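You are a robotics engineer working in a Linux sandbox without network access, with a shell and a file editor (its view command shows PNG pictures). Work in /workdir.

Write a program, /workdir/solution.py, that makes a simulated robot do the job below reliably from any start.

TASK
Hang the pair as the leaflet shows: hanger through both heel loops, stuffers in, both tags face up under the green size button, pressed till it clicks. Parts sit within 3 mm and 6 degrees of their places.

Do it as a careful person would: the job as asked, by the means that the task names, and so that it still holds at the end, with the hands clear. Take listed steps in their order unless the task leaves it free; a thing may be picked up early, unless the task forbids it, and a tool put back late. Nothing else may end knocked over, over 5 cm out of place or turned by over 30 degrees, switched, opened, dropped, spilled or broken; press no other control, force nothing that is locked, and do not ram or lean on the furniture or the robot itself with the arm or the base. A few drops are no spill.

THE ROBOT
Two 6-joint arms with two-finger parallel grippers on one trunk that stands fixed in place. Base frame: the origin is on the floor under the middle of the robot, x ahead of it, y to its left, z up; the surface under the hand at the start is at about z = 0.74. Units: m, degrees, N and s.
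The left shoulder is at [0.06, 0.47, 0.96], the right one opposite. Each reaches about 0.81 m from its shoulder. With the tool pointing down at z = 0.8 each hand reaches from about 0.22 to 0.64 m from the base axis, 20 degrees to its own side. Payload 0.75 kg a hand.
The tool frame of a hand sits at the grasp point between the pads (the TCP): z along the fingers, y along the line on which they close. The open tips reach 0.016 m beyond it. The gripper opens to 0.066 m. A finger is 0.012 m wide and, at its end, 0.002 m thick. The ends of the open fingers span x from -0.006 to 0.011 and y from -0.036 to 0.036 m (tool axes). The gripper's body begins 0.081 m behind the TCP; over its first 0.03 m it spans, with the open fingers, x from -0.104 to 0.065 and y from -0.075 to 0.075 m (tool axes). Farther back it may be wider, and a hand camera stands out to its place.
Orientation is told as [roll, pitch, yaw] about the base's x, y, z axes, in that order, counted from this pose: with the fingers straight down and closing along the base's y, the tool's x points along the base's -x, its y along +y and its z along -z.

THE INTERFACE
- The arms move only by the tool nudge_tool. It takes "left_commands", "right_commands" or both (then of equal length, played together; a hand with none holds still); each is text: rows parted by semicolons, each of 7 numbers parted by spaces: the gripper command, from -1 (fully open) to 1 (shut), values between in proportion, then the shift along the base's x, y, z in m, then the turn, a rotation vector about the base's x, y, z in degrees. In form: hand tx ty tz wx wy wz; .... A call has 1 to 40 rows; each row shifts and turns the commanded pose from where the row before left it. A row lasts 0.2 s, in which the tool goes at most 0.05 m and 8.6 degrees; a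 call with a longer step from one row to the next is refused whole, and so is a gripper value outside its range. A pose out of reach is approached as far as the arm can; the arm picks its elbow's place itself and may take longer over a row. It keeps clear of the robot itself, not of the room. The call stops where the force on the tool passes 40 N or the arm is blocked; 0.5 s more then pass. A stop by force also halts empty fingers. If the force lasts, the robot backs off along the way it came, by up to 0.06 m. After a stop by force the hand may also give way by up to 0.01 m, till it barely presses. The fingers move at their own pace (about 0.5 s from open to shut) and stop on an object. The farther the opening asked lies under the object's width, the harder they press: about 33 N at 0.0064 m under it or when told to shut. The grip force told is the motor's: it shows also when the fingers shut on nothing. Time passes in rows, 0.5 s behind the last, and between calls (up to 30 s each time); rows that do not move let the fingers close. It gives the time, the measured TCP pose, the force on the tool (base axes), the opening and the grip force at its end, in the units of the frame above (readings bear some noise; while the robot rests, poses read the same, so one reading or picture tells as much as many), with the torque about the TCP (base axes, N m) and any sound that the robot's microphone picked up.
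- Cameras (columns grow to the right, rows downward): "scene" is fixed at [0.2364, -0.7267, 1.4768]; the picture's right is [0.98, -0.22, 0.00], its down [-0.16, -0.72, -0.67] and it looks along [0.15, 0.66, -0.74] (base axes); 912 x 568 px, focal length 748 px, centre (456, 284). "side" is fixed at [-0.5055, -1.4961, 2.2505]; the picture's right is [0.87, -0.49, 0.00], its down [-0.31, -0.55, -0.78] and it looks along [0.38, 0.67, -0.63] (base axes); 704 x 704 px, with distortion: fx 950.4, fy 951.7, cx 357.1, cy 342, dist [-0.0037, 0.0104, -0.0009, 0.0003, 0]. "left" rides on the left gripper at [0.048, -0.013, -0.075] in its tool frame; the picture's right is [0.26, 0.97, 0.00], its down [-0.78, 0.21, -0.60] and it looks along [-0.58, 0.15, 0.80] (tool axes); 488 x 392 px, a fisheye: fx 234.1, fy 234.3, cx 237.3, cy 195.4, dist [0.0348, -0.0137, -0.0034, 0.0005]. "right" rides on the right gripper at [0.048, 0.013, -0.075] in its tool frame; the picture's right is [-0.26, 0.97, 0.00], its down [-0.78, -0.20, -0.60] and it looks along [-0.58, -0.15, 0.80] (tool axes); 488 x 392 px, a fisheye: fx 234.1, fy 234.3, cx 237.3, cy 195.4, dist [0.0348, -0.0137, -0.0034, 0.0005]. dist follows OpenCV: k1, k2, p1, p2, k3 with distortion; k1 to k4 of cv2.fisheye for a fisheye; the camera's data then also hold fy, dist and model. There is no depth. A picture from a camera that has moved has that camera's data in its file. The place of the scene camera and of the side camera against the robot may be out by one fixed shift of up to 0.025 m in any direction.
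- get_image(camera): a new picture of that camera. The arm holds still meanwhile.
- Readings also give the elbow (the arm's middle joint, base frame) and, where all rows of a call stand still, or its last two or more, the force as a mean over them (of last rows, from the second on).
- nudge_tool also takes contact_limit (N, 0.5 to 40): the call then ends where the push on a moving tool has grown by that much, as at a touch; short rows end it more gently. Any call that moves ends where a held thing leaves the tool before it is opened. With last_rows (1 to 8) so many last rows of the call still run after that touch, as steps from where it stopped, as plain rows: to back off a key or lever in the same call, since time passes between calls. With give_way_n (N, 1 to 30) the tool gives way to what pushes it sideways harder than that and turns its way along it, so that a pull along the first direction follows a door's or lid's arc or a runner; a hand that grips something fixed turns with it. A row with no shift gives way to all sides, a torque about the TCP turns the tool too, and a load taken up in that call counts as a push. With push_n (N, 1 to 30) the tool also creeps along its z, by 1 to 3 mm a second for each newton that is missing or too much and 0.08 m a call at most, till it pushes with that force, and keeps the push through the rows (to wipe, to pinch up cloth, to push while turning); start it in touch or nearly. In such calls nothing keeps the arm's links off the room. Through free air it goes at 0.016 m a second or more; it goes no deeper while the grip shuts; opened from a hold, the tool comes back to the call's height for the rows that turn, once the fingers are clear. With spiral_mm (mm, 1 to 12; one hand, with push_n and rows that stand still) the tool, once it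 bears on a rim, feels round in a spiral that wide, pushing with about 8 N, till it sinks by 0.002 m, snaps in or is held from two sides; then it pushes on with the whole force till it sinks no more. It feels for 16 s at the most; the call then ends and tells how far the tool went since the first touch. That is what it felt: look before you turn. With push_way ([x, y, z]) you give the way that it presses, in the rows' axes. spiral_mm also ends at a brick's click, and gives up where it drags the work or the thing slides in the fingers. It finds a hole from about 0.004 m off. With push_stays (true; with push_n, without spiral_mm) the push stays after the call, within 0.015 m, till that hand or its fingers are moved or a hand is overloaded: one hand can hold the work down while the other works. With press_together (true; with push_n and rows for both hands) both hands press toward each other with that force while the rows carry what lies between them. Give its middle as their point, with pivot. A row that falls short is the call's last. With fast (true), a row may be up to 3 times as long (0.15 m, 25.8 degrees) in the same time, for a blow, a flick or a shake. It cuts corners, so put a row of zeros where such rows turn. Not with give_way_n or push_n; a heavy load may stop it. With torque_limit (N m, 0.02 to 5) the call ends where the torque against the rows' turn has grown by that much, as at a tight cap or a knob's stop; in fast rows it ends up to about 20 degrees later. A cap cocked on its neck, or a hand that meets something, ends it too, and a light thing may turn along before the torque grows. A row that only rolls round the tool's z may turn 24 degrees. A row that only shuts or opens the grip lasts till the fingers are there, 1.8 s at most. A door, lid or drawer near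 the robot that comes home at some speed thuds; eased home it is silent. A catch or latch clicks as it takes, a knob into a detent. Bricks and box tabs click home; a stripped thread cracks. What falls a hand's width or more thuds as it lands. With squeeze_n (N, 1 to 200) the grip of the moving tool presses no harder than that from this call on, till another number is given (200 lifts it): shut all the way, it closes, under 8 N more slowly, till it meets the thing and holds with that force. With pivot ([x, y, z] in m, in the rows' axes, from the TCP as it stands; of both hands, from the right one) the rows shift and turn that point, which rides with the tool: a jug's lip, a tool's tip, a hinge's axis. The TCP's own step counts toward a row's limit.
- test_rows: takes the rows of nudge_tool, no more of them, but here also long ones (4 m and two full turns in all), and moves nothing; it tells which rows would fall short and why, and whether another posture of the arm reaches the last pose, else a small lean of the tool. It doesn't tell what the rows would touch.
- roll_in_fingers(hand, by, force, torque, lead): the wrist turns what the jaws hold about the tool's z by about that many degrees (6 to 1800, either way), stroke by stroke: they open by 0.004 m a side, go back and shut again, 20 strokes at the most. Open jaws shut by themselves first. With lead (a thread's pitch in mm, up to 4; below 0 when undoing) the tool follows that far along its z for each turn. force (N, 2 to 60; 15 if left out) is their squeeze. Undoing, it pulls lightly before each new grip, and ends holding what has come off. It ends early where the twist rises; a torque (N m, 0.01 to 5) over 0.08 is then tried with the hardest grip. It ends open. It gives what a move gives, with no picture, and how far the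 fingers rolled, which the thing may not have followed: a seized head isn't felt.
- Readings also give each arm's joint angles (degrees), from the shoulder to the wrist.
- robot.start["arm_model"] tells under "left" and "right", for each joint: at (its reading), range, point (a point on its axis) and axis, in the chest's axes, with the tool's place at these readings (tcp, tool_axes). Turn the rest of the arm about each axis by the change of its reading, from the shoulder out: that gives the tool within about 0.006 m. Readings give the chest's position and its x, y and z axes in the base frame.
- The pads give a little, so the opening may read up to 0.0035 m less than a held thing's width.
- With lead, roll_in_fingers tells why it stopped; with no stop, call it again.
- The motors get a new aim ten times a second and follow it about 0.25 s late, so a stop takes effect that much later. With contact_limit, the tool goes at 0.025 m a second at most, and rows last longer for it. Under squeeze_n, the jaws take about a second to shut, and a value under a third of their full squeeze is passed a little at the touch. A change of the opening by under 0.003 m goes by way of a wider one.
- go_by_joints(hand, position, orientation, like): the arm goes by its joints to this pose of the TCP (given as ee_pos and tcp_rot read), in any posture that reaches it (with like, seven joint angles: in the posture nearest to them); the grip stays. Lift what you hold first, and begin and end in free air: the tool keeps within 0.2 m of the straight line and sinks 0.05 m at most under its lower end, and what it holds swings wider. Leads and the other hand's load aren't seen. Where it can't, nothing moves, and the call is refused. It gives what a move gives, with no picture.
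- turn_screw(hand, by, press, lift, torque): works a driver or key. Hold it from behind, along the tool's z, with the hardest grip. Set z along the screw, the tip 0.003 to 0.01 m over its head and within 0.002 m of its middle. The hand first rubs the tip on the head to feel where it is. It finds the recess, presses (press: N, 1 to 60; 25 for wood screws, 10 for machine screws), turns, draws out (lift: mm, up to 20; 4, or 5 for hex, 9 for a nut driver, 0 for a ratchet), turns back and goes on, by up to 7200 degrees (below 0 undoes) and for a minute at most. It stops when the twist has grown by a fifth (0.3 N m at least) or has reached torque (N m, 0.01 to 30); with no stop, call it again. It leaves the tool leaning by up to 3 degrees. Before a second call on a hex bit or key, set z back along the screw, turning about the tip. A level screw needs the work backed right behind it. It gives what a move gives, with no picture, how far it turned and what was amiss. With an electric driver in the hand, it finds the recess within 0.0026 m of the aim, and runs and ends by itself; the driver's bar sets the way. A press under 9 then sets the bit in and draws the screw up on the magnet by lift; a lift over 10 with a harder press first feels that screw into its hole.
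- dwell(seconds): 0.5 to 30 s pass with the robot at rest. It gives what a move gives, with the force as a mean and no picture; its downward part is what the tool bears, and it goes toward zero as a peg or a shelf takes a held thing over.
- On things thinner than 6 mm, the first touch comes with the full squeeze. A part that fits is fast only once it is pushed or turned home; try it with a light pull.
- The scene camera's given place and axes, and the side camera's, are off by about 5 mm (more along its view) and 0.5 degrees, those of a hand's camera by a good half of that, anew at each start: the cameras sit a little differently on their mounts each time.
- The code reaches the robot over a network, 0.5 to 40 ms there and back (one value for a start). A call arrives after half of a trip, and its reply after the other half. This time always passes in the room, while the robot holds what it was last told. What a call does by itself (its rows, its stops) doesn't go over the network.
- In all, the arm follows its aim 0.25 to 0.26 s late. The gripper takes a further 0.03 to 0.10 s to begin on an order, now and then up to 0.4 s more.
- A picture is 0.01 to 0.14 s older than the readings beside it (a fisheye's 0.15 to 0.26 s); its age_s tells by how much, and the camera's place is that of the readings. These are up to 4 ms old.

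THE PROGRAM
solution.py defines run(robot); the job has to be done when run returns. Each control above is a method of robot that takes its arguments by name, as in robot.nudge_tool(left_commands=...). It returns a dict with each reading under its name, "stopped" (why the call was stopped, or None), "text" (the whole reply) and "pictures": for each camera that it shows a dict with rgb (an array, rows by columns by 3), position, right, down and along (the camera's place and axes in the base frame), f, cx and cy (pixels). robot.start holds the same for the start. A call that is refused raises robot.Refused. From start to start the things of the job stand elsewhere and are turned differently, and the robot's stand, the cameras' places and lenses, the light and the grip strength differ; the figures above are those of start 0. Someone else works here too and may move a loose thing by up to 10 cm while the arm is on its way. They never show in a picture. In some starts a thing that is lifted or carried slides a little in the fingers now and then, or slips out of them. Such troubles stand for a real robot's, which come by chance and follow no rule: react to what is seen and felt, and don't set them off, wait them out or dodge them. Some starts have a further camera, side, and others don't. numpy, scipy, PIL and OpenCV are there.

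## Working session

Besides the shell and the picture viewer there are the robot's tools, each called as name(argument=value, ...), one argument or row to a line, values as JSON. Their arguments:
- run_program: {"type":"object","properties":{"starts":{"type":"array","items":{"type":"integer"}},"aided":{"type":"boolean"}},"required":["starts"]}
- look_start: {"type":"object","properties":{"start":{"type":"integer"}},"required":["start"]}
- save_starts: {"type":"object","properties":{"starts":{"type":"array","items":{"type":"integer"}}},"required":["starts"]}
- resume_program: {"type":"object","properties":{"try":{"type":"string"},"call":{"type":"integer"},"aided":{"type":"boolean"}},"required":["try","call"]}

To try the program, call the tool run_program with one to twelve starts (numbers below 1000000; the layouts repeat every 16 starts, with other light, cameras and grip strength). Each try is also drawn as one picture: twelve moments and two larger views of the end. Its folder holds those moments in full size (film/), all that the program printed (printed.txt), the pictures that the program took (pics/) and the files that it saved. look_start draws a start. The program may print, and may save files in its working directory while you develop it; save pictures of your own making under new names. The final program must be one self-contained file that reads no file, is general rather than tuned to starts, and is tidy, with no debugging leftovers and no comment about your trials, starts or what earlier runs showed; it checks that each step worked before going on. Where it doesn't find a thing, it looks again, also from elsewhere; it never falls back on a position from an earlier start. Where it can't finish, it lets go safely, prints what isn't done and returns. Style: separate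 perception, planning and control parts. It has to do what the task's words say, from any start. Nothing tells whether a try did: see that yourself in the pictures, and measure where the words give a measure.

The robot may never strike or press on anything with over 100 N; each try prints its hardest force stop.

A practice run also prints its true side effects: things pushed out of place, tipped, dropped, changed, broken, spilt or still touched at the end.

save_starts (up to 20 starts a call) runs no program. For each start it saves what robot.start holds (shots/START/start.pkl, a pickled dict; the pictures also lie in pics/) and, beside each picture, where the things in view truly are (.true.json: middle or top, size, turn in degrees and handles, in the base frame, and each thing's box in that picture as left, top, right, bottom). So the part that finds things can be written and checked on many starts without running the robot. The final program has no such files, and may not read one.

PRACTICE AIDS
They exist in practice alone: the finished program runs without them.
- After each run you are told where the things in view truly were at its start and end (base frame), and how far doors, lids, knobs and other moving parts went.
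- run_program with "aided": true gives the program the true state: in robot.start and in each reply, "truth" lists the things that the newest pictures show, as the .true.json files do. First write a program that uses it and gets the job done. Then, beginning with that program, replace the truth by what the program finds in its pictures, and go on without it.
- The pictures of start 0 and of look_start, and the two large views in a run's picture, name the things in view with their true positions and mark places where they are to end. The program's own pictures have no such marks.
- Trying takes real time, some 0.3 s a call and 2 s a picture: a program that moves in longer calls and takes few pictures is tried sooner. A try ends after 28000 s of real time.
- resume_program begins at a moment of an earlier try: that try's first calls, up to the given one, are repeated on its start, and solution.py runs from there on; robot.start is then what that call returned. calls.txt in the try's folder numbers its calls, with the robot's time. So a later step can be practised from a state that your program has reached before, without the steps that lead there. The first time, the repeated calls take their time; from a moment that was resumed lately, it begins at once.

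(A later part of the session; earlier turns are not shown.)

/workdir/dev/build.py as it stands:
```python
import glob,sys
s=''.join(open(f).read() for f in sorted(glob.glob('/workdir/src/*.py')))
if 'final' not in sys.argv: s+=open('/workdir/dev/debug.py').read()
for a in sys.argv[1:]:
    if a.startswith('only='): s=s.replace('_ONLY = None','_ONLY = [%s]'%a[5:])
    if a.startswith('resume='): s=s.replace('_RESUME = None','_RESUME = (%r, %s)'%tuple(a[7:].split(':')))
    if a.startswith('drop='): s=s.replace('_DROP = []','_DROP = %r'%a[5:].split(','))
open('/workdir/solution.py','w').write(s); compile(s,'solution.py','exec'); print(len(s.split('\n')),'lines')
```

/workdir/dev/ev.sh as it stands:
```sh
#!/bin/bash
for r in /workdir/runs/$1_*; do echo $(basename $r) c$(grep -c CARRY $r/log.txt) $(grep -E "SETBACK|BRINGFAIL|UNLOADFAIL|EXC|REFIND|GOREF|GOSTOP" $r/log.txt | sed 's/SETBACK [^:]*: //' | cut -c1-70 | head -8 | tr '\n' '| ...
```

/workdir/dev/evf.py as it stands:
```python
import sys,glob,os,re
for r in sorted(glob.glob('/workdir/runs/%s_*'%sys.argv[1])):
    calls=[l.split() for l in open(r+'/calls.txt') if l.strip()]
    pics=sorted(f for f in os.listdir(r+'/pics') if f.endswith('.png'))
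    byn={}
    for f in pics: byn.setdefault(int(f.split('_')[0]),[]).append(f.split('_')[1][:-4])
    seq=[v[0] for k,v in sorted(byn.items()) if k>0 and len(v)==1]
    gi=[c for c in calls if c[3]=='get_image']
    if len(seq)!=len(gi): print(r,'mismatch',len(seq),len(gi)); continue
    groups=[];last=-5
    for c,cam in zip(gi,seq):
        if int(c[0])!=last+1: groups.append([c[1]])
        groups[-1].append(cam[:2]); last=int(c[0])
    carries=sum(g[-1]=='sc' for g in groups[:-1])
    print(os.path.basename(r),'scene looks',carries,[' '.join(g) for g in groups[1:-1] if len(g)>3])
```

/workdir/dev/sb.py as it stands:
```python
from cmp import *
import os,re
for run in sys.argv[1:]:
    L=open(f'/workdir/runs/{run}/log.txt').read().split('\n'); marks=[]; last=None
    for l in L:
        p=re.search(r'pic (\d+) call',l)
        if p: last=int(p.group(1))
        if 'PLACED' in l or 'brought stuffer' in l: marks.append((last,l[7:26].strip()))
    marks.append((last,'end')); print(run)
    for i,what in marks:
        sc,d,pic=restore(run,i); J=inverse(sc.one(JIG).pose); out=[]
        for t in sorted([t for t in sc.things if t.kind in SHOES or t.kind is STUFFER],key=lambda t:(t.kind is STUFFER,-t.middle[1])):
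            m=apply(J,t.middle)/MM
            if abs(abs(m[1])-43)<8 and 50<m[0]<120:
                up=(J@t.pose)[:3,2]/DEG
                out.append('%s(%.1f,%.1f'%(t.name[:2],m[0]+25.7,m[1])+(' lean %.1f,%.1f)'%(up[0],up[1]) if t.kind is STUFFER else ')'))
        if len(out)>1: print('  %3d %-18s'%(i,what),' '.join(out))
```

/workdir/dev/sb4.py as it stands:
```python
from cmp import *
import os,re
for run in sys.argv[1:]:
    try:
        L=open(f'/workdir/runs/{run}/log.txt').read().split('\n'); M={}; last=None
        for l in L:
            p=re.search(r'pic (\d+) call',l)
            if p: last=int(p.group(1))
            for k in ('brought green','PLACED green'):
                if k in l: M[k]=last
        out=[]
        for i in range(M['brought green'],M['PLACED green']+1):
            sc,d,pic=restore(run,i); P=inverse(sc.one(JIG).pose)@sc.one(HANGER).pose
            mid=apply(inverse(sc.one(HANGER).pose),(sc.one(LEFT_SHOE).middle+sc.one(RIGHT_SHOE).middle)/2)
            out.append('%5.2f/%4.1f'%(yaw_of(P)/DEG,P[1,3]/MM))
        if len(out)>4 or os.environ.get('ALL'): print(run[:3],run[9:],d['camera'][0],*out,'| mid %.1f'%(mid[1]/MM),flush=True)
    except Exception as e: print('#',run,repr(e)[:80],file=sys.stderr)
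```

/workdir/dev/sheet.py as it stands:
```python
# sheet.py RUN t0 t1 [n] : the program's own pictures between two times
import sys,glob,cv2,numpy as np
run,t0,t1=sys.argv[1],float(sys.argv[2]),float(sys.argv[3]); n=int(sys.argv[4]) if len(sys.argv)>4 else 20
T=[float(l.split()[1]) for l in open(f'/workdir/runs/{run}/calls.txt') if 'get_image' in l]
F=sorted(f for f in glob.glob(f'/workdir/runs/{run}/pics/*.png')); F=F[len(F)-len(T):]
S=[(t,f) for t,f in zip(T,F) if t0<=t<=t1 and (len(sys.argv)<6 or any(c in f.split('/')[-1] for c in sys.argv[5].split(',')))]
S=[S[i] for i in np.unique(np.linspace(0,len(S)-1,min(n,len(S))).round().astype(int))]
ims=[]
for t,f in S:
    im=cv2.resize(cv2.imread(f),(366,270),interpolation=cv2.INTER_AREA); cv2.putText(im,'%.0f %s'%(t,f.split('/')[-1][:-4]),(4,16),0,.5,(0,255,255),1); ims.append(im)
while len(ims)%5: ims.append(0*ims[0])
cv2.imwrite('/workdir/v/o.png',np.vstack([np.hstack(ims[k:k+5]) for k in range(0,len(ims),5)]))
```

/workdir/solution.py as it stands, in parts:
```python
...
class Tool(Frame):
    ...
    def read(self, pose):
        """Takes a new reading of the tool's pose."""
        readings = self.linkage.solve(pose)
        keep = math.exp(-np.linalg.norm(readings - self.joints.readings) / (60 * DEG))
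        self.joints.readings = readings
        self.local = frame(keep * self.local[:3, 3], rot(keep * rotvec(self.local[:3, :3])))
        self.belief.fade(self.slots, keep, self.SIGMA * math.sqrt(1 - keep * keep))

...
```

```bash
cd /workdir; dev/ev.sh 050; cd dev; R=$(ls ../runs | grep ^050); ALL=1 python sb4.py $R; python sb.py $R | grep -E "start| end " | cut -c1-150; for r in $R; do echo -n "$r: "; grep -E "PLACED (left|right|stuffer)" ../runs/$r/log.txt | awk '{printf "%s %s | ", substr($3,1,2), ($3=="stuffer"?$4:$5)}'; echo; done; tac ../runs/050_start1122/log.txt | awk '/brought green/{exit} {print}' | tac | grep -E " mv " | sed 's/trim.*el/ el/' | cut -c1-210 | head -9
```

```text
050_start1122 c14 411.1 REFIND False| 574.6 the rest has moved| 649.6 END cpu 74 pics 162 cal
050_start1125 c13 68.8 the right shoe has moved| 585.6 END cpu 71 pics 147 cal
050_start1126 c10 366.6 the green button has moved| 429.6 END cpu 43 pics 117 cal
050_start1131 c11 51.3 REFIND False| 440.4 END cpu 54 pics 134 cal
050_start1132 c11 512.6 END cpu 49 pics 137 cal
050_start1133 c9 283.8 REFIND False| 292.9 REFIND False| 468.2 END cpu 71 pics 113 cal
050_start1134 c10 446.0 END cpu 44 pics 122 cal
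050_start1135 c12 125.6 the left shoe has moved| 597.1 END cpu 66 pics 144 cal
050 1122 r -0.64/ 0.5 -0.61/ 0.5 -0.59/ 0.6 -0.73/ 0.5 | mid 0.8
050 1125 r -0.92/ 0.2 -0.94/ 0.2 -0.92/ 0.2 -1.24/ 0.3 -1.27/ 0.4 -0.90/ 0.5 -0.49/ 0.6 -0.77/ 0.5 | mid 0.6
050 1126 l  2.23/-0.6  2.02/-0.7  1.82/-0.7  1.07/-0.8  1.02/-0.8 | mid -0.3
050 1131 r -0.33/ 0.1 -0.27/ 0.2 -0.23/ 0.3 -0.54/ 0.4 -0.53/ 0.4 | mid -0.3
050 1132 r -0.63/ 0.3 -0.59/ 0.3 -0.55/ 0.2 -0.02/ 0.2  0.01/ 0.2 | mid 0.3
050 1133 l  0.16/-0.5  0.20/-0.5  0.19/-0.5  0.66/-0.6  0.48/-0.7 | mid 0.5
050 1134 r -1.96/ 0.4 -2.08/ 0.4 -2.23/ 0.4 -1.45/ 0.4 -0.57/ 0.6 -0.47/ 0.6 | mid -0.7
050 1135 r -2.92/ 0.5 -2.83/ 0.4 -2.82/ 0.5 -1.90/ 0.5 -0.69/ 0.6 -0.53/ 0.6 | mid 0.5
050_start1122
  162 end                le(126.7,44.0) ri(126.5,-43.9) st(92.4,44.0 lean 2.4,2.2) st(92.1,-44.4 lean 1.8,-2.2)
050_start1125
  147 end                le(127.7,42.7) ri(127.3,-43.7) st(92.1,43.8 lean 2.2,2.5) st(92.6,-41.1 lean 2.4,1.0)
050_start1126
  117 end                le(126.1,44.2) ri(126.5,-42.6) st(91.0,44.3 lean 1.5,2.0) st(91.2,-43.4 lean 1.8,-1.8)
050_start1131
  134 end                le(126.5,42.1) ri(126.3,-43.7) st(91.9,43.2 lean 1.7,1.5) st(91.9,-41.6 lean 1.5,1.7)
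050_start1132
  137 end                le(127.2,43.2) ri(126.5,-42.5) st(92.1,43.7 lean 1.4,0.9) st(91.9,-42.8 lean 1.5,-2.1)
050_start1133
  113 end                le(126.2,44.7) ri(128.0,-43.4) st(90.8,41.8 lean 2.5,-1.6) st(93.3,-41.7 lean 2.2,2.2)
050_start1134
  122 end                le(126.7,42.4) ri(127.7,-44.4) st(91.7,43.3 lean 1.4,1.9) st(92.8,-42.2 lean 1.5,2.0)
050_start1135
  144 end                le(126.2,44.0) ri(126.9,-43.8) st(92.3,41.9 lean 1.6,-1.3) st(92.0,-45.2 lean 1.7,-1.9)
050_start1122: le 2.1 | le 0.6 | ri 1.5 | st 2.2 | ri 1.1 | st 1.6 | st 0.9 | st 0.9 | 
050_start1125: ri 1.0 | ri 1.4 | le 1.2 | le 0.6 | ri 1.3 | st 0.9 | st 0.9 | st 2.0 | 
050_start1126: le 1.4 | ri 0.4 | st 1.5 | st 2.5 | st 1.4 | 
050_start1131: ri 1.5 | le 1.0 | st 0.6 | ri 0.4 | st 1.2 | st 1.7 | 
050_start1132: st 1.4 | le 0.4 | ri 0.5 | st 1.6 | st 0.7 | 
050_start1133: le 0.8 | ri 1.2 | st 1.6 | st 1.8 | 
050_start1134: st 0.8 | le 0.8 | ri 1.0 | st 1.3 | st 1.5 | 
050_start1135: le 0.4 | le 0.3 | ri 0.8 | st 1.9 | st 1.6 | 
 643.0     mv r n3 26.7mm err [-0.4 -0.8 -0.1] [0.  0.1 0. ] dq [ 0.   -3.01 -0.7   6.32  2.27 -6.97] qe [-0.07 -0.13  0.19  0.24 -0.1  -0.25]  el 94 F [-4.8, -3.3, -1.4]
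 649.6     mv r n22 442.3mm err [-0.   0.3  0.2] [ 0.   0.1 -0. ] dq [ 9. -9.  9.  9.  9. -9.] qe [-0.06  0.07 -0.09  0.1   0.02 -0.08]  el 122 F [1.3, 2.7, 0.1]
```

```bash
cd /workdir && python dev/build.py final && diff bak/solution_final_049.py solution.py; awk 'length>120' solution.py | wc -l; python -c "import ast;ast.parse(open('solution.py').read())"; grep -n -E "open\(|pickle|truth|imwrite|print\(" solution.py; cp solution.py bak/solution_final_051.py; cp -r src bak/src_051
```

```text
2949 lines
2510a2511
>     recheck: bool = False   # whether it is measured again from higher up, as no pin fixes its place
2515c2516,2517
<             STUFFER: Handling(12, (0, 0, 15), 30, drop=3.4, slack=1.5, tolerance=1.5, accuracy=0.9, limit=2.2),
---
>             STUFFER: Handling(12, (0, 0, 15), 30, drop=3.4, slack=1.5, tolerance=1.5, accuracy=0.9, limit=2.2,
>                               recheck=True),
2517c2519
<                                             lean=3)),
---
>                                             lean=3, recheck=True)),
2789,2790c2791,2794
<         """Turns the hanger, by the button on its stud, to the middle of its play on the pins."""
<         for _ in range(6):
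---
>         """Turns the hanger, by the button on its stud and within its play on the pins, square to the pair.
>         The hand turns farther while the hanger lags."""
>         turn = 0.0
>         for _ in range(8):
2793,2794c2797,2799
<             turn = yaw_of(inverse(self.scene.one(JIG).pose) @ hanger.pose)
<             if abs(turn) < DEG:
---
>             ahead, aside, _ = sum(apply(inverse(hanger.pose), self.scene.one(kind).middle) for kind in SHOES)
>             skew = math.atan2(aside, ahead)
>             if abs(skew) < 0.4 * DEG:
2796,2797c2801,2803
<             turn_back = hanger.pose @ flat(0, 0, 0, -turn) @ inverse(hanger.pose)
<             arm.reach(turn_back @ arm.tool.pose, 0, tries=1, learn=False)
---
>             turn = np.clip(skew + 0.5 * turn * (turn * skew > 0), -3 * DEG, 3 * DEG)
>             swing = hanger.pose @ flat(0, 0, 0, turn) @ inverse(hanger.pose)
>             arm.reach(swing @ arm.tool.pose, 0, tries=1, learn=False)
2805a2812,2814
>         elif goal.base and HANDLING[thing.kind].recheck:
>             arm.rise(0.05)
>             self.look(arm.hand, thing)
2880c2889,2891
<         """The limit widens once a step has been corrected or later ones are under way."""
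---
>         """The limit widens a little once a step has been corrected or later ones are under way, and to
>         the one asked for once those are on the stud."""
>         begun = [later.kind for later in self.steps[self.steps.index(step) + 1:] if later.tries]
2883c2894
<         if any(later.tries for later in self.steps[self.steps.index(step) + 1:]):
---
>         if any(kind in (*TAGS, BUTTON) for kind in begun):
2885,2886c2896
<         limit = HANDLING[step.kind].limit
<         return step.is_within(self.scene, (limit + self.ASKED_LIMIT) / 2 if step.corrections else limit)
---
>         return step.is_within(self.scene, HANDLING[step.kind].limit + 0.4 * bool(step.corrections or begun))
0
2944:        print("Not done: " + ", ".join(undone) if undone else "The pair is hung.")
```

run_program(
  starts=[1136,1137,1138,1139,1140,1141,1142,1143,1144,1145,1146,1147],
)

```text
start 1136: the program ran to its end; ended at 531 s after 363 calls; force stops 0; side effects: none; picture: runs/051_start1136/film.png
truly, at the start (base frame, m): studded hanger middle [0.297, 0.316, 0.771], turned -97.0 degrees; kraft tag middle [0.294, 0.216, 0.763], turned -97.0 degrees; barcode tag middle [0.285, 0.152, 0.763], turned -97.0 degrees; light blue trainer middle [0.358, -0.362, 0.782], turned 13.0 degrees; pulp stuffer middle [0.354, -0.175, 0.772], turned 108.0 degrees; light blue trainer middle [0.47, 0.087, 0.782], turned 1.0 degrees; pulp stuffer middle [0.251, -0.248, 0.772], turned -116.0 degrees; green size button middle [0.201, 0.334, 0.748], turned -103.0 degrees; shoe strap middle [0.356, -0.353, 0.802], turned to -0.0 degrees (shut 0.0, open 110.0); shoe strap middle [0.47, 0.096, 0.802], turned to -0.0 degrees (shut 0.0, open 110.0); tag rest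 middle [0.298, 0.251, 0.751], turned -97.0 degrees; yellow size button middle [0.42, 0.22, 0.748], turned -90.0 degrees; red size button middle [0.46, 0.28, 0.748], turned -90.0 degrees; leaflet middle [0.714, -0.053, 0.873], turned -82.0 degrees
truly, at the end (base frame, m): studded hanger middle [0.305, -0.051, 0.819], turned -89.0 degrees; kraft tag middle [0.304, -0.03, 0.815], turned 178.0 degrees; barcode tag middle [0.304, -0.071, 0.816], turned 1.0 degrees; light blue trainer middle [0.432, -0.007, 0.782], turned -89.0 degrees; pulp stuffer middle [0.398, -0.007, 0.795], turned 90.0 degrees; light blue trainer middle [0.432, -0.093, 0.782], turned -89.0 degrees; pulp stuffer middle [0.398, -0.091, 0.795], turned -90.0 degrees; green size button middle [0.304, -0.051, 0.825], turned -9.0 degrees; tag rest middle [0.298, 0.251, 0.751], turned -97.0 degrees; shoe strap middle [0.442, -0.093, 0.802], turned to -0.0 degrees (shut 0.0, open 110.0); yellow size button middle [0.42, 0.22, 0.748], turned -90.0 degrees
truly, parts that move: shoe strap turns from 0 (shut) to 110 (open) degrees: -0 at the start, -0 to -0 on the way, -0 at the end; shoe strap turns from 0 (shut) to 110 (open) degrees: -0 at the start, -0 to -0 on the way, -0 at the end; shoe strap turns from 0 (shut) to 110 (open) degrees: -0 at the start, -0 to -0 on the way, -0 at the end; shoe strap turns from 0 (shut) to 110 (open) degrees: -0 at the start, -0 to -0 on the way, -0 at the end; shoe strap turns from 0 (shut) to 110 (open) degrees: -0 at the start, -0 to -0 on the way, -0 at the end; shoe strap turns from 0 (shut) to 110 (open) degrees: -0 at the start, -0 to -0 on the way, -0 at the end; shoe strap turns from 0 (shut) to 110 (open) degrees: -0 at the start, -0 to -0 on the way, -0 at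 the end; shoe strap turns from 0 (shut) to 110 (open) degrees: -0 at the start, -0 to -0 on the way, -0 at the end
The pair is hung.

start 1137: the program ran to its end; ended at 426 s after 296 calls; force stops 0; side effects: none; picture: runs/051_start1137/film.png
truly, at the start (base frame, m): studded hanger middle [0.352, 0.294, 0.771], turned -81.0 degrees; kraft tag middle [0.377, 0.196, 0.763], turned -81.0 degrees; barcode tag middle [0.387, 0.132, 0.763], turned -81.0 degrees; light blue trainer middle [0.434, -0.474, 0.782], turned -94.0 degrees; pulp stuffer middle [0.261, -0.169, 0.772], turned 27.0 degrees; light blue trainer middle [0.401, -0.258, 0.782], turned -164.0 degrees; pulp stuffer middle [0.601, -0.306, 0.772], turned 46.0 degrees; green size button middle [0.262, 0.268, 0.748], turned 163.0 degrees; shoe strap middle [0.403, -0.267, 0.802], turned to -0.0 degrees (shut 0.0, open 110.0); tag rest middle [0.372, 0.231, 0.751], turned -81.0 degrees; yellow size button middle [0.47, 0.22, 0.748], turned -90.0 degrees; red size button middle [0.51, 0.28, 0.748], turned -90.0 degrees; shoe strap middle [0.444, -0.474, 0.802], turned to -0.0 degrees (shut 0.0, open 110.0); leaflet middle [0.721, 0.06, 0.873], turned -74.0 degrees
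truly, at the end (base frame, m): studded hanger middle [0.355, -0.05, 0.819], turned -90.0 degrees; kraft tag middle [0.353, -0.031, 0.815], turned -179.0 degrees; barcode tag middle [0.355, -0.071, 0.816], turned 2.0 degrees; light blue trainer middle [0.483, -0.007, 0.782], turned -90.0 degrees; pulp stuffer middle [0.449, -0.006, 0.795], turned -90.0 degrees; light blue trainer middle [0.481, -0.094, 0.782], turned -90.0 degrees; pulp stuffer middle [0.446, -0.091, 0.795], turned 89.0 degrees; green size button middle [0.354, -0.05, 0.825], turned -127.0 degrees; tag rest middle [0.372, 0.231, 0.751], turned -81.0 degrees
truly, parts that move: shoe strap turns from 0 (shut) to 110 (open) degrees: -0 at the start, -0 to -0 on the way, -0 at the end; shoe strap turns from 0 (shut) to 110 (open) degrees: -0 at the start, -0 to -0 on the way, -0 at the end; shoe strap turns from 0 (shut) to 110 (open) degrees: -0 at the start, -0 to -0 on the way, -0 at the end; shoe strap turns from 0 (shut) to 110 (open) degrees: -0 at the start, -0 to -0 on the way, -0 at the end; shoe strap turns from 0 (shut) to 110 (open) degrees: -0 at the start, -0 to -0 on the way, -0 at the end; shoe strap turns from 0 (shut) to 110 (open) degrees: -0 at the start, -0 to -0 on the way, -0 at the end; shoe strap turns from 0 (shut) to 110 (open) degrees: -0 at the start, -0 to -0 on the way, -0 at the end; shoe strap turns from 0 (shut) to 110 (open) degrees: -0 at the start, -0 to -0 on the way, -0 at the end
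The pair is hung.

start 1138: the program ran to its end; ended at 507 s after 347 calls; force stops 0; side effects: none; picture: runs/051_start1138/film.png
truly, at the start (base frame, m): studded hanger middle [0.434, 0.305, 0.771], turned -97.0 degrees; kraft tag middle [0.43, 0.204, 0.763], turned -97.0 degrees; barcode tag middle [0.422, 0.14, 0.763], turned -97.0 degrees; light blue trainer middle [0.657, -0.428, 0.782], turned 103.0 degrees; pulp stuffer middle [0.429, 0.046, 0.772], turned 36.0 degrees; light blue trainer middle [0.566, -0.257, 0.782], turned -44.0 degrees; pulp stuffer middle [0.424, -0.307, 0.772], turned 38.0 degrees; green size button middle [0.499, 0.033, 0.748], turned 81.0 degrees; tag rest middle [0.435, 0.239, 0.751], turned -97.0 degrees; shoe strap middle [0.573, -0.25, 0.802], turned to -0.0 degrees (shut 0.0, open 110.0); yellow size button middle [0.62, 0.17, 0.748], turned -90.0 degrees; red size button middle [0.66, 0.23, 0.748], turned -90.0 degrees
truly, at the end (base frame, m): studded hanger middle [0.506, -0.101, 0.819], turned -90.0 degrees; kraft tag middle [0.505, -0.081, 0.815], turned 179.0 degrees; barcode tag middle [0.504, -0.12, 0.816], turned -2.0 degrees; light blue trainer middle [0.634, -0.057, 0.782], turned -90.0 degrees; pulp stuffer middle [0.598, -0.144, 0.795], turned -89.0 degrees; light blue trainer middle [0.632, -0.142, 0.782], turned -90.0 degrees; pulp stuffer middle [0.6, -0.059, 0.795], turned 91.0 degrees; green size button middle [0.504, -0.101, 0.825], turned 82.0 degrees; tag rest middle [0.435, 0.239, 0.751], turned -97.0 degrees
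truly, parts that move: shoe strap turns from 0 (shut) to 110 (open) degrees: -0 at the start, -0 to -0 on the way, -0 at the end; shoe strap turns from 0 (shut) to 110 (open) degrees: -0 at the start, -0 to -0 on the way, -0 at the end; shoe strap turns from 0 (shut) to 110 (open) degrees: -0 at the start, -0 to -0 on the way, -0 at the end; shoe strap turns from 0 (shut) to 110 (open) degrees: -0 at the start, -0 to -0 on the way, -0 at the end; shoe strap turns from 0 (shut) to 110 (open) degrees: -0 at the start, -0 to -0 on the way, -0 at the end; shoe strap turns from 0 (shut) to 110 (open) degrees: -0 at the start, -0 to -0 on the way, -0 at the end; shoe strap turns from 0 (shut) to 110 (open) degrees: -0 at the start, -0 to -0 on the way, -0 at the end; shoe strap turns from 0 (shut) to 110 (open) degrees: -0 at the start, -0 to -0 on the way, -0 at the end
The pair is hung.

start 1139: the program ran to its end; ended at 486 s after 372 calls; force stops 0; side effects: none; picture: runs/051_start1139/film.png
truly, at the start (base frame, m): studded hanger middle [0.274, 0.126, 0.771], turned -76.0 degrees; kraft tag middle [0.307, 0.031, 0.763], turned -76.0 degrees; barcode tag middle [0.323, -0.032, 0.763], turned -76.0 degrees; light blue trainer middle [0.317, -0.45, 0.782], turned 141.0 degrees; pulp stuffer middle [0.258, -0.247, 0.772], turned -166.0 degrees; light blue trainer middle [0.444, -0.236, 0.782], turned -170.0 degrees; pulp stuffer middle [0.627, -0.23, 0.772], turned -171.0 degrees; green size button middle [0.513, 0.097, 0.748], turned -137.0 degrees; shoe strap middle [0.446, -0.245, 0.802], turned to -0.0 degrees (shut 0.0, open 110.0); shoe strap middle [0.311, -0.457, 0.802], turned to -0.0 degrees (shut 0.0, open 110.0); tag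 rest middle [0.299, 0.065, 0.751], turned -76.0 degrees; yellow size button middle [0.47, 0.12, 0.748], turned -90.0 degrees; red size button middle [0.51, 0.18, 0.748], turned -90.0 degrees
truly, at the end (base frame, m): studded hanger middle [0.356, -0.15, 0.819], turned -90.0 degrees; kraft tag middle [0.355, -0.13, 0.815], turned 180.0 degrees; barcode tag middle [0.355, -0.169, 0.816], turned 0.0 degrees; light blue trainer middle [0.483, -0.106, 0.782], turned -89.0 degrees; pulp stuffer middle [0.448, -0.106, 0.795], turned -91.0 degrees; light blue trainer middle [0.482, -0.193, 0.782], turned -90.0 degrees; pulp stuffer middle [0.448, -0.191, 0.795], turned -91.0 degrees; green size button middle [0.354, -0.15, 0.825], turned 160.0 degrees; tag rest middle [0.299, 0.065, 0.751], turned -76.0 degrees
truly, parts that move: shoe strap turns from 0 (shut) to 110 (open) degrees: -0 at the start, -0 to -0 on the way, -0 at the end; shoe strap turns from 0 (shut) to 110 (open) degrees: -0 at the start, -0 to -0 on the way, -0 at the end; shoe strap turns from 0 (shut) to 110 (open) degrees: -0 at the start, -0 to -0 on the way, -0 at the end; shoe strap turns from 0 (shut) to 110 (open) degrees: -0 at the start, -0 to -0 on the way, -0 at the end; shoe strap turns from 0 (shut) to 110 (open) degrees: -0 at the start, -0 to -0 on the way, -0 at the end; shoe strap turns from 0 (shut) to 110 (open) degrees: -0 at the start, -0 to -0 on the way, -0 at the end; shoe strap turns from 0 (shut) to 110 (open) degrees: -0 at the start, -0 to -0 on the way, -0 at the end; shoe strap turns from 0 (shut) to 110 (open) degrees: -0 at the start, -0 to -0 on the way, -0 at the end
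The pair is hung.

start 1140: the program ran to its end; ended at 438 s after 303 calls; force stops 0; side effects: none; picture: runs/051_start1140/film.png
truly, at the start (base frame, m): studded hanger middle [0.282, 0.225, 0.771], turned -76.0 degrees; kraft tag middle [0.314, 0.13, 0.763], turned -76.0 degrees; barcode tag middle [0.33, 0.067, 0.763], turned -76.0 degrees; light blue trainer middle [0.34, -0.563, 0.782], turned 165.0 degrees; pulp stuffer middle [0.262, -0.032, 0.772], turned -166.0 degrees; light blue trainer middle [0.498, -0.072, 0.782], turned -119.0 degrees; pulp stuffer middle [0.42, -0.301, 0.772], turned 109.0 degrees; green size button middle [0.253, -0.252, 0.748], turned 40.0 degrees; tag rest middle [0.306, 0.164, 0.751], turned -76.0 degrees; yellow size button middle [0.47, 0.12, 0.748], turned -90.0 degrees; shoe strap middle [0.506, -0.077, 0.802], turned to -0.0 degrees (shut 0.0, open 110.0); red size button middle [0.51, 0.18, 0.748], turned -90.0 degrees
truly, at the end (base frame, m): studded hanger middle [0.356, -0.149, 0.819], turned -91.0 degrees; kraft tag middle [0.354, -0.129, 0.815], turned -180.0 degrees; barcode tag middle [0.353, -0.169, 0.816], turned 0.0 degrees; light blue trainer middle [0.482, -0.107, 0.782], turned -90.0 degrees; pulp stuffer middle [0.447, -0.193, 0.795], turned -92.0 degrees; light blue trainer middle [0.483, -0.193, 0.782], turned -89.0 degrees; pulp stuffer middle [0.448, -0.106, 0.795], turned 89.0 degrees; green size button middle [0.354, -0.149, 0.825], turned 52.0 degrees; tag rest middle [0.306, 0.164, 0.751], turned -76.0 degrees
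truly, parts that move: shoe strap turns from 0 (shut) to 110 (open) degrees: -0 at the start, -0 to -0 on the way, -0 at the end; shoe strap turns from 0 (shut) to 110 (open) degrees: -0 at the start, -0 to -0 on the way, -0 at the end; shoe strap turns from 0 (shut) to 110 (open) degrees: -0 at the start, -0 to -0 on the way, -0 at the end; shoe strap turns from 0 (shut) to 110 (open) degrees: -0 at the start, -0 to -0 on the way, -0 at the end; shoe strap turns from 0 (shut) to 110 (open) degrees: -0 at the start, -0 to -0 on the way, -0 at the end; shoe strap turns from 0 (shut) to 110 (open) degrees: -0 at the start, -0 to -0 on the way, -0 at the end; shoe strap turns from 0 (shut) to 110 (open) degrees: -0 at the start, -0 to -0 on the way, -0 at the end; shoe strap turns from 0 (shut) to 110 (open) degrees: -0 at the start, -0 to -0 on the way, -0 at the end
The pair is hung.

start 1141: the program ran to its end; ended at 550 s after 385 calls; force stops 0; side effects: none; picture: runs/051_start1141/film.png
truly, at the start (base frame, m): studded hanger middle [0.407, 0.347, 0.771], turned -97.0 degrees; kraft tag middle [0.403, 0.247, 0.763], turned -97.0 degrees; barcode tag middle [0.395, 0.183, 0.763], turned -97.0 degrees; light blue trainer middle [0.515, -0.291, 0.782], turned 85.0 degrees; pulp stuffer middle [0.439, -0.129, 0.772], turned 74.0 degrees; light blue trainer middle [0.656, 0.035, 0.782], turned -61.0 degrees; pulp stuffer middle [0.445, -0.192, 0.772], turned -86.0 degrees; green size button middle [0.506, -0.124, 0.748], turned -66.0 degrees; shoe strap middle [0.506, -0.291, 0.802], turned to -0.0 degrees (shut 0.0, open 110.0); tag rest middle [0.408, 0.282, 0.751], turned -97.0 degrees; yellow size button middle [0.57, 0.27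, 0.748], turned -90.0 degrees; shoe strap middle [0.665, 0.04, 0.802], turned to -0.0 degrees (shut 0.0, open 110.0)
truly, at the end (base frame, m): studded hanger middle [0.456, 0.0, 0.819], turned -89.0 degrees; kraft tag middle [0.455, 0.02, 0.815], turned 179.0 degrees; barcode tag middle [0.455, -0.02, 0.816], turned -1.0 degrees; light blue trainer middle [0.584, 0.044, 0.782], turned -90.0 degrees; pulp stuffer middle [0.55, 0.045, 0.795], turned 90.0 degrees; light blue trainer middle [0.583, -0.041, 0.782], turned -89.0 degrees; pulp stuffer middle [0.549, -0.043, 0.795], turned -90.0 degrees; green size button middle [0.454, 0.0, 0.825], turned -64.0 degrees; tag rest middle [0.408, 0.282, 0.751], turned -97.0 degrees
truly, parts that move: shoe strap turns from 0 (shut) to 110 (open) degrees: -0 at the start, -0 to -0 on the way, -0 at the end; shoe strap turns from 0 (shut) to 110 (open) degrees: -0 at the start, -0 to -0 on the way, -0 at the end; shoe strap turns from 0 (shut) to 110 (open) degrees: -0 at the start, -0 to -0 on the way, -0 at the end; shoe strap turns from 0 (shut) to 110 (open) degrees: -0 at the start, -0 to -0 on the way, -0 at the end; shoe strap turns from 0 (shut) to 110 (open) degrees: -0 at the start, -0 to -0 on the way, -0 at the end; shoe strap turns from 0 (shut) to 110 (open) degrees: -0 at the start, -0 to -0 on the way, -0 at the end; shoe strap turns from 0 (shut) to 110 (open) degrees: -0 at the start, -0 to -0 on the way, -0 at the end; shoe strap turns from 0 (shut) to 110 (open) degrees: -0 at the start, -0 to -0 on the way, -0 at the end
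The pair is hung.

start 1142: the program ran to its end; ended at 408 s after 295 calls; force stops 0; side effects: none; picture: runs/051_start1142/film.png
truly, at the start (base frame, m): studded hanger middle [0.3, 0.268, 0.771], turned -101.0 degrees; kraft tag middle [0.289, 0.168, 0.763], turned -101.0 degrees; barcode tag middle [0.276, 0.104, 0.763], turned -101.0 degrees; light blue trainer middle [0.296, -0.459, 0.782], turned -135.0 degrees; pulp stuffer middle [0.318, 0.003, 0.772], turned -83.0 degrees; light blue trainer middle [0.347, -0.254, 0.782], turned -74.0 degrees; pulp stuffer middle [0.485, -0.256, 0.772], turned 37.0 degrees; green size button middle [0.387, 0.233, 0.748], turned 85.0 degrees; shoe strap middle [0.356, -0.252, 0.802], turned to -0.0 degrees (shut 0.0, open 110.0); tag rest middle [0.296, 0.202, 0.751], turned -101.0 degrees; yellow size button middle [0.42, 0.17, 0.748], turned -90.0 degrees; red size button middle [0.46, 0.23, 0.748], turned -90.0 degrees; shoe strap middle [0.303, -0.465, 0.802], turned to -0.0 degrees (shut 0.0, open 110.0)
truly, at the end (base frame, m): studded hanger middle [0.306, -0.1, 0.819], turned -90.0 degrees; kraft tag middle [0.305, -0.081, 0.815], turned 177.0 degrees; barcode tag middle [0.305, -0.121, 0.816], turned 1.0 degrees; light blue trainer middle [0.432, -0.056, 0.782], turned -89.0 degrees; pulp stuffer middle [0.397, -0.143, 0.795], turned -91.0 degrees; light blue trainer middle [0.432, -0.143, 0.782], turned -90.0 degrees; pulp stuffer middle [0.399, -0.056, 0.795], turned 90.0 degrees; green size button middle [0.304, -0.1, 0.825], turned 142.0 degrees; tag rest middle [0.296, 0.202, 0.751], turned -101.0 degrees; yellow size button middle [0.42, 0.17, 0.748], turned -90.0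 degrees; shoe strap middle [0.442, -0.143, 0.802], turned to -0.0 degrees (shut 0.0, open 110.0); red size button middle [0.46, 0.23, 0.748], turned -90.0 degrees
truly, parts that move: shoe strap turns from 0 (shut) to 110 (open) degrees: -0 at the start, -0 to -0 on the way, -0 at the end; shoe strap turns from 0 (shut) to 110 (open) degrees: -0 at the start, -0 to -0 on the way, -0 at the end; shoe strap turns from 0 (shut) to 110 (open) degrees: -0 at the start, -0 to -0 on the way, -0 at the end; shoe strap turns from 0 (shut) to 110 (open) degrees: -0 at the start, -0 to -0 on the way, -0 at the end; shoe strap turns from 0 (shut) to 110 (open) degrees: -0 at the start, -0 to -0 on the way, -0 at the end; shoe strap turns from 0 (shut) to 110 (open) degrees: -0 at the start, -0 to -0 on the way, -0 at the end; shoe strap turns from 0 (shut) to 110 (open) degrees: -0 at the start, -0 to -0 on the way, -0 at the end; shoe strap turns from 0 (shut) to 110 (open) degrees: -0 at the start, -0 to -0 on the way, -0 at the end
The pair is hung.

start 1143: the program ran to its end; ended at 483 s after 327 calls; force stops 0; side effects: none; picture: runs/051_start1143/film.png
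truly, at the start (base frame, m): studded hanger middle [0.309, 0.47, 0.771], turned -101.0 degrees; kraft tag middle [0.299, 0.37, 0.763], turned -101.0 degrees; barcode tag middle [0.288, 0.306, 0.763], turned -101.0 degrees; light blue trainer middle [0.503, -0.214, 0.782], turned -97.0 degrees; pulp stuffer middle [0.31, -0.057, 0.772], turned 23.0 degrees; light blue trainer middle [0.517, -0.041, 0.782], turned -153.0 degrees; pulp stuffer middle [0.381, -0.311, 0.772], turned -45.0 degrees; green size button middle [0.306, 0.149, 0.748], turned 10.0 degrees; shoe strap middle [0.521, -0.049, 0.802], turned to -0.0 degrees (shut 0.0, open 110.0); shoe strap middle [0.513, -0.215, 0.802], turned to -0.0 degrees (shut 0.0, open 110.0); yellow size button middle [0.47, 0.32, 0.748], turned -90.0 degrees; red size button middle [0.51, 0.38, 0.748], turned -90.0 degrees; tag rest middle [0.306, 0.404, 0.751], turned -101.0 degrees; leaflet middle [0.756, 0.018, 0.873], turned -81.0 degrees
truly, at the end (base frame, m): studded hanger middle [0.356, 0.05, 0.819], turned -90.0 degrees; kraft tag middle [0.354, 0.07, 0.815], turned -180.0 degrees; barcode tag middle [0.354, 0.03, 0.816], turned 0.0 degrees; light blue trainer middle [0.482, 0.094, 0.782], turned -90.0 degrees; pulp stuffer middle [0.448, 0.092, 0.795], turned 89.0 degrees; light blue trainer middle [0.481, 0.008, 0.782], turned -90.0 degrees; pulp stuffer middle [0.447, 0.007, 0.795], turned -89.0 degrees; green size button middle [0.354, 0.05, 0.825], turned 6.0 degrees; tag rest middle [0.306, 0.404, 0.751], turned -101.0 degrees
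truly, parts that move: shoe strap turns from 0 (shut) to 110 (open) degrees: -0 at the start, -0 to -0 on the way, -0 at the end; shoe strap turns from 0 (shut) to 110 (open) degrees: -0 at the start, -0 to -0 on the way, -0 at the end; shoe strap turns from 0 (shut) to 110 (open) degrees: -0 at the start, -0 to -0 on the way, -0 at the end; shoe strap turns from 0 (shut) to 110 (open) degrees: -0 at the start, -0 to -0 on the way, -0 at the end; shoe strap turns from 0 (shut) to 110 (open) degrees: -0 at the start, -0 to -0 on the way, -0 at the end; shoe strap turns from 0 (shut) to 110 (open) degrees: -0 at the start, -0 to -0 on the way, -0 at the end; shoe strap turns from 0 (shut) to 110 (open) degrees: -0 at the start, -0 to -0 on the way, -0 at the end; shoe strap turns from 0 (shut) to 110 (open) degrees: -0 at the start, -0 to -0 on the way, -0 at the end
The pair is hung.

start 1144: the program ran to its end; ended at 413 s after 299 calls; force stops 0; side effects: none; picture: runs/051_start1144/film.png
truly, at the start (base frame, m): studded hanger middle [0.33, 0.369, 0.771], turned -88.0 degrees; kraft tag middle [0.342, 0.27, 0.763], turned -88.0 degrees; barcode tag middle [0.344, 0.205, 0.763], turned -88.0 degrees; light blue trainer middle [0.527, -0.42, 0.782], turned -2.0 degrees; pulp stuffer middle [0.44, -0.185, 0.772], turned -142.0 degrees; light blue trainer middle [0.267, -0.192, 0.782], turned -150.0 degrees; pulp stuffer middle [0.447, -0.394, 0.772], turned 60.0 degrees; green size button middle [0.306, 0.126, 0.748], turned -69.0 degrees; shoe strap middle [0.272, -0.2, 0.802], turned to -0.0 degrees (shut 0.0, open 110.0); yellow size button middle [0.42, 0.22, 0.748], turned -90.0 degrees; tag rest middle [0.341, 0.305,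 0.751], turned -88.0 degrees; shoe strap middle [0.527, -0.411, 0.802], turned to -0.0 degrees (shut 0.0, open 110.0); red size button middle [0.46, 0.28, 0.748], turned -90.0 degrees; leaflet middle [0.7, -0.082, 0.873], turned -97.0 degrees
truly, at the end (base frame, m): studded hanger middle [0.306, -0.051, 0.819], turned -89.0 degrees; kraft tag middle [0.304, -0.031, 0.815], turned -179.0 degrees; barcode tag middle [0.305, -0.071, 0.816], turned 1.0 degrees; light blue trainer middle [0.433, -0.006, 0.782], turned -90.0 degrees; pulp stuffer middle [0.396, -0.094, 0.795], turned -92.0 degrees; light blue trainer middle [0.432, -0.093, 0.782], turned -90.0 degrees; pulp stuffer middle [0.399, -0.006, 0.795], turned 90.0 degrees; green size button middle [0.304, -0.051, 0.825], turned -19.0 degrees; tag rest middle [0.341, 0.305, 0.751], turned -88.0 degrees; yellow size button middle [0.42, 0.22, 0.748], turned -90.0 degrees; shoe strap middle [0.441, -0.093, 0.802], turned to -0.0 degrees (shut 0.0, open 110.0); red size button middle [0.46, 0.28, 0.748], turned -90.0 degrees
truly, parts that move: shoe strap turns from 0 (shut) to 110 (open) degrees: -0 at the start, -0 to -0 on the way, -0 at the end; shoe strap turns from 0 (shut) to 110 (open) degrees: -0 at the start, -0 to -0 on the way, -0 at the end; shoe strap turns from 0 (shut) to 110 (open) degrees: -0 at the start, -0 to -0 on the way, -0 at the end; shoe strap turns from 0 (shut) to 110 (open) degrees: -0 at the start, -0 to -0 on the way, -0 at the end; shoe strap turns from 0 (shut) to 110 (open) degrees: -0 at the start, -0 to -0 on the way, -0 at the end; shoe strap turns from 0 (shut) to 110 (open) degrees: -0 at the start, -0 to -0 on the way, -0 at the end; shoe strap turns from 0 (shut)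 to 110 (open) degrees: -0 at the start, -0 to -0 on the way, -0 at the end; shoe strap turns from 0 (shut) to 110 (open) degrees: -0 at the start, -0 to -0 on the way, -0 at the end
The pair is hung.

start 1145: the program ran to its end; ended at 479 s after 329 calls; force stops 0; side effects: none; picture: runs/051_start1145/film.png
truly, at the start (base frame, m): studded hanger middle [0.375, 0.263, 0.771], turned -92.0 degrees; kraft tag middle [0.38, 0.163, 0.763], turned -92.0 degrees; barcode tag middle [0.378, 0.098, 0.763], turned -92.0 degrees; light blue trainer middle [0.609, -0.344, 0.782], turned -124.0 degrees; pulp stuffer middle [0.394, 0.027, 0.772], turned -70.0 degrees; light blue trainer middle [0.529, -0.091, 0.782], turned -14.0 degrees; pulp stuffer middle [0.549, -0.48, 0.772], turned -27.0 degrees; green size button middle [0.422, -0.159, 0.748], turned -59.0 degrees; tag rest middle [0.382, 0.198, 0.751], turned -92.0 degrees; yellow size button middle [0.52, 0.22, 0.748], turned -90.0 degrees; shoe strap middle [0.532, -0.082, 0.802], turned to -0.0 degrees (shut 0.0, open 110.0); red size button middle [0.56, 0.28, 0.748], turned -90.0 degrees; shoe strap middle [0.617, -0.349, 0.802], turned to -0.0 degrees (shut 0.0, open 110.0)
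truly, at the end (base frame, m): studded hanger middle [0.406, -0.05, 0.819], turned -90.0 degrees; kraft tag middle [0.404, -0.031, 0.815], turned 180.0 degrees; barcode tag middle [0.405, -0.071, 0.816], turned 0.0 degrees; light blue trainer middle [0.534, -0.006, 0.782], turned -90.0 degrees; pulp stuffer middle [0.498, -0.094, 0.795], turned -90.0 degrees; light blue trainer middle [0.533, -0.094, 0.782], turned -89.0 degrees; pulp stuffer middle [0.5, -0.009, 0.795], turned -90.0 degrees; green size button middle [0.405, -0.05, 0.825], turned -61.0 degrees; tag rest middle [0.382, 0.198, 0.751], turned -92.0 degrees
truly, parts that move: shoe strap turns from 0 (shut) to 110 (open) degrees: -0 at the start, -0 to -0 on the way, -0 at the end; shoe strap turns from 0 (shut) to 110 (open) degrees: -0 at the start, -0 to -0 on the way, -0 at the end; shoe strap turns from 0 (shut) to 110 (open) degrees: -0 at the start, -0 to -0 on the way, -0 at the end; shoe strap turns from 0 (shut) to 110 (open) degrees: -0 at the start, -0 to -0 on the way, -0 at the end; shoe strap turns from 0 (shut) to 110 (open) degrees: -0 at the start, -0 to -0 on the way, -0 at the end; shoe strap turns from 0 (shut) to 110 (open) degrees: -0 at the start, -0 to -0 on the way, -0 at the end; shoe strap turns from 0 (shut) to 110 (open) degrees: -0 at the start, -0 to -0 on the way, -0 at the end; shoe strap turns from 0 (shut) to 110 (open) degrees: -0 at the start, -0 to -0 on the way, -0 at the end
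The pair is hung.

start 1146: the program ran to its end; ended at 446 s after 320 calls; force stops 0; side effects: none; picture: runs/051_start1146/film.png
truly, at the start (base frame, m): studded hanger middle [0.352, 0.333, 0.771], turned -86.0 degrees; kraft tag middle [0.369, 0.234, 0.763], turned -86.0 degrees; barcode tag middle [0.374, 0.169, 0.763], turned -86.0 degrees; light blue trainer middle [0.52, -0.419, 0.782], turned -41.0 degrees; pulp stuffer middle [0.341, -0.311, 0.772], turned -10.0 degrees; light blue trainer middle [0.521, -0.207, 0.782], turned -157.0 degrees; pulp stuffer middle [0.31, -0.196, 0.772], turned -107.0 degrees; green size button middle [0.395, 0.076, 0.748], turned 32.0 degrees; tag rest middle [0.366, 0.269, 0.751], turned -86.0 degrees; yellow size button middle [0.52, 0.22, 0.748], turned -90.0 degrees; shoe strap middle [0.524, -0.216, 0.802], turned to -0.0 degrees (shut 0.0, open 110.0); red size button middle [0.56, 0.28, 0.748], turned -90.0 degrees; shoe strap middle [0.526, -0.412, 0.802], turned to -0.0 degrees (shut 0.0, open 110.0)
truly, at the end (base frame, m): studded hanger middle [0.406, -0.052, 0.819], turned -88.0 degrees; kraft tag middle [0.404, -0.032, 0.815], turned -179.0 degrees; barcode tag middle [0.403, -0.072, 0.816], turned 0.0 degrees; light blue trainer middle [0.532, -0.008, 0.782], turned -89.0 degrees; pulp stuffer middle [0.498, -0.007, 0.795], turned -90.0 degrees; light blue trainer middle [0.532, -0.093, 0.782], turned -91.0 degrees; pulp stuffer middle [0.498, -0.094, 0.795], turned -90.0 degrees; green size button middle [0.404, -0.052, 0.825], turned -9.0 degrees; tag rest middle [0.366, 0.269, 0.751], turned -86.0 degrees
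truly, parts that move: shoe strap turns from 0 (shut) to 110 (open) degrees: -0 at the start, -0 to -0 on the way, -0 at the end; shoe strap turns from 0 (shut) to 110 (open) degrees: -0 at the start, -0 to -0 on the way, -0 at the end; shoe strap turns from 0 (shut) to 110 (open) degrees: -0 at the start, -0 to -0 on the way, -0 at the end; shoe strap turns from 0 (shut) to 110 (open) degrees: -0 at the start, -0 to -0 on the way, -0 at the end; shoe strap turns from 0 (shut) to 110 (open) degrees: -0 at the start, -0 to -0 on the way, -0 at the end; shoe strap turns from 0 (shut) to 110 (open) degrees: -0 at the start, -0 to -0 on the way, -0 at the end; shoe strap turns from 0 (shut) to 110 (open) degrees: -0 at the start, -0 to -0 on the way, -0 at the end; shoe strap turns from 0 (shut) to 110 (open) degrees: -0 at the start, -0 to -0 on the way, -0 at the end
The pair is hung.

start 1147: the program ran to its end; ended at 460 s after 325 calls; force stops 0; side effects: none; picture: runs/051_start1147/film.png
truly, at the start (base frame, m): studded hanger middle [0.363, 0.286, 0.771], turned -87.0 degrees; kraft tag middle [0.378, 0.187, 0.763], turned -87.0 degrees; barcode tag middle [0.382, 0.122, 0.763], turned -87.0 degrees; light blue trainer middle [0.476, -0.396, 0.782], turned -151.0 degrees; pulp stuffer middle [0.316, -0.022, 0.772], turned 121.0 degrees; light blue trainer middle [0.559, -0.127, 0.782], turned 41.0 degrees; pulp stuffer middle [0.408, -0.228, 0.772], turned 25.0 degrees; green size button middle [0.428, -0.107, 0.748], turned -78.0 degrees; shoe strap middle [0.553, -0.12, 0.802], turned to -0.0 degrees (shut 0.0, open 110.0); tag rest middle [0.376, 0.222, 0.751], turned -87.0 degrees; yellow size button middle [0.47, 0.17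, 0.748], turned -90.0 degrees; shoe strap middle [0.481, -0.404, 0.802], turned to -0.0 degrees (shut 0.0, open 110.0); red size button middle [0.51, 0.23, 0.748], turned -90.0 degrees
truly, at the end (base frame, m): studded hanger middle [0.356, -0.099, 0.819], turned -91.0 degrees; kraft tag middle [0.355, -0.08, 0.815], turned 180.0 degrees; barcode tag middle [0.355, -0.12, 0.816], turned 1.0 degrees; light blue trainer middle [0.483, -0.057, 0.782], turned -90.0 degrees; pulp stuffer middle [0.447, -0.143, 0.795], turned 90.0 degrees; light blue trainer middle [0.482, -0.143, 0.782], turned -89.0 degrees; pulp stuffer middle [0.449, -0.059, 0.795], turned 89.0 degrees; green size button middle [0.354, -0.099, 0.825], turned 27.0 degrees; tag rest middle [0.376, 0.222, 0.751], turned -87.0 degrees
truly, parts that move: shoe strap turns from 0 (shut) to 110 (open) degrees: -0 at the start, -0 to -0 on the way, -0 at the end; shoe strap turns from 0 (shut) to 110 (open) degrees: -0 at the start, -0 to -0 on the way, -0 at the end; shoe strap turns from 0 (shut) to 110 (open) degrees: -0 at the start, -0 to -0 on the way, -0 at the end; shoe strap turns from 0 (shut) to 110 (open) degrees: -0 at the start, -0 to -0 on the way, -0 at the end; shoe strap turns from 0 (shut) to 110 (open) degrees: -0 at the start, -0 to -0 on the way, -0 at the end; shoe strap turns from 0 (shut) to 110 (open) degrees: -0 at the start, -0 to -0 on the way, -0 at the end; shoe strap turns from 0 (shut) to 110 (open) degrees: -0 at the start, -0 to -0 on the way, -0 at the end; shoe strap turns from 0 (shut) to 110 (open) degrees: -0 at the start, -0 to -0 on the way, -0 at the end
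The pair is hung.
```

```bash
cd /workdir; python dev/evf.py 051; for r in runs/051_*; do echo -n "${r: -4} "; tail -34 $r/calls.txt | awk '{printf "%s", substr($4,1,1)}'; echo; done
cat > dev/score.py <<'E'
import sys,numpy as np
# rows: start hanger_y hanger_yaw | Lshoe x y yaw, Lstuffer x y | Rshoe x y yaw, Rstuffer x y   (mm from the jig's grid point)
for l in sys.stdin:
    n,hy,ha,*v=map(float,l.split()); J=[];S=[];H=[]
    for side,(x,y,a,u,w) in zip((1,-1),(v[:5],v[5:])):
        J+=[np.hypot(x-126.3,y-43.5*side),np.hypot(u-92.2,w-43*side)]
        S+=[np.hypot(u-x+34.1,w-(y-34*np.radians(a)-0.5*side))]; H+=[np.hypot(x-126.3,y-hy-126*np.radians(ha)-43.5*side)]
    print(int(n),'from jig',np.round(J,1),'stuffer from shoe',np.round(S,1),'shoe from hanger',np.round(H,1))
E
python dev/score.py <<'E'
1136 -1 1 126 43 1 92 43 126 -43 1 92 -41
1137 0 0 127 43 0 93 44 125 -44 0 90 -41
1138 -1 0 128 43 0 94 41 126 -42 0 92 -44
1139 0 0 127 44 1 92 44 126 -43 0 92 -41
1140 1 -1 126 43 0 92 44 127 -43 1 91 -43
1141 0 1 128 44 0 94 45 127 -41 1 93 -43
1142 0 0 126 44 1 93 44 126 -43 0 91 -43
1143 0 0 126 44 0 92 42 125 -42 0 91 -43
1144 -1 1 127 44 0 93 44 126 -43 0 90 -44
1145 0 0 128 44 0 94 41 127 -44 1 92 -44
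1146 -2 2 126 42 1 92 43 126 -43 -1 92 -44
1147 1 -1 127 43 0 93 41 126 -43 1 91 -43
E
T=$(tail -1 runs/051_start1146/calls.txt | awk '{print $2}'); python dev/sheet.py 051_start1146 $(python -c "print($T-24)") $T 10
```

```text
051_start1136 scene looks 11 ['148.9 ri sc si']
051_start1137 scene looks 8 []
051_start1138 scene looks 13 []
051_start1139 scene looks 12 []
051_start1140 scene looks 14 ['66.3 ri sc si']
051_start1141 scene looks 11 []
051_start1142 scene looks 8 []
051_start1143 scene looks 10 ['86.2 ri sc si']
051_start1144 scene looks 10 []
051_start1145 scene looks 10 []
051_start1146 scene looks 8 []
051_start1147 scene looks 12 ['73.7 ri sc si']
1136 nngnnnngnnggngngngngngngngnnngnggg
1137 ngngngnnggnnngnnnngnnggngngnngnggg
1138 nnggnggnggngngngngnnnngnnggnngnggg
1139 ngngngnggnngnnnngnnggngngngnngnggg
1140 nggngnngngngngnnngnnnngnnggnngnggg
1141 gngnnnnnngnnnngnnggngngngngnngnggg
1142 ngngngnnggnnngnnnngnnggngngnngnggg
1143 ggngngnngngnngnngnngnngnnggnngnggg
1144 nngngngngnnggnngnnnngnnggngnngnggg
1145 ngnngngngngnnnngngnnnngnnggnngnggg
1146 ngnnnngnnggngngngngngngngnnnggnggg
1147 ggnngnngngngngnnngnnnngnnggnngnggg
1136 from jig [0.6 0.2 0.6 2. ] stuffer from shoe [1.1 2.1] shoe from hanger [1.7 0.8]
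1137 from jig [0.9 1.3 1.4 3. ] stuffer from shoe [1.5 2.7] shoe from hanger [0.9 1.4]
1138 from jig [1.8 2.7 1.5 1. ] stuffer from shoe [1.5 2.5] shoe from hanger [1.8 2.5]
1139 from jig [0.9 1.  0.6 2. ] stuffer from shoe [1.4 1.5] shoe from hanger [0.9 0.6]
1140 from jig [0.6 1.  0.9 1.2] stuffer from shoe [1.5 1.9] shoe from hanger [0.8 1.8]
1141 from jig [1.8 2.7 2.6 0.8] stuffer from shoe [1.5 1.9] shoe from hanger [2.4 0.8]
1142 from jig [0.6 1.3 0.6 1.2] stuffer from shoe [1.6 1. ] shoe from hanger [0.6 0.6]
1143 from jig [0.6 1.  2.  1.2] stuffer from shoe [1.5 1.5] shoe from hanger [0.6 2. ]
1144 from jig [0.9 1.3 0.6 2.4] stuffer from shoe [0.5 2.4] shoe from hanger [1.  0.8]
1145 from jig [1.8 2.7 0.9 1. ] stuffer from shoe [2.5 0.9] shoe from hanger [1.8 0.9]
1146 from jig [1.5 0.2 0.6 1. ] stuffer from shoe [2.1 2.1] shoe from hanger [3.9 1.9]
1147 from jig [0.9 2.2 0.6 1.2] stuffer from shoe [1.5 0.9] shoe from hanger [1.  1.7]
```

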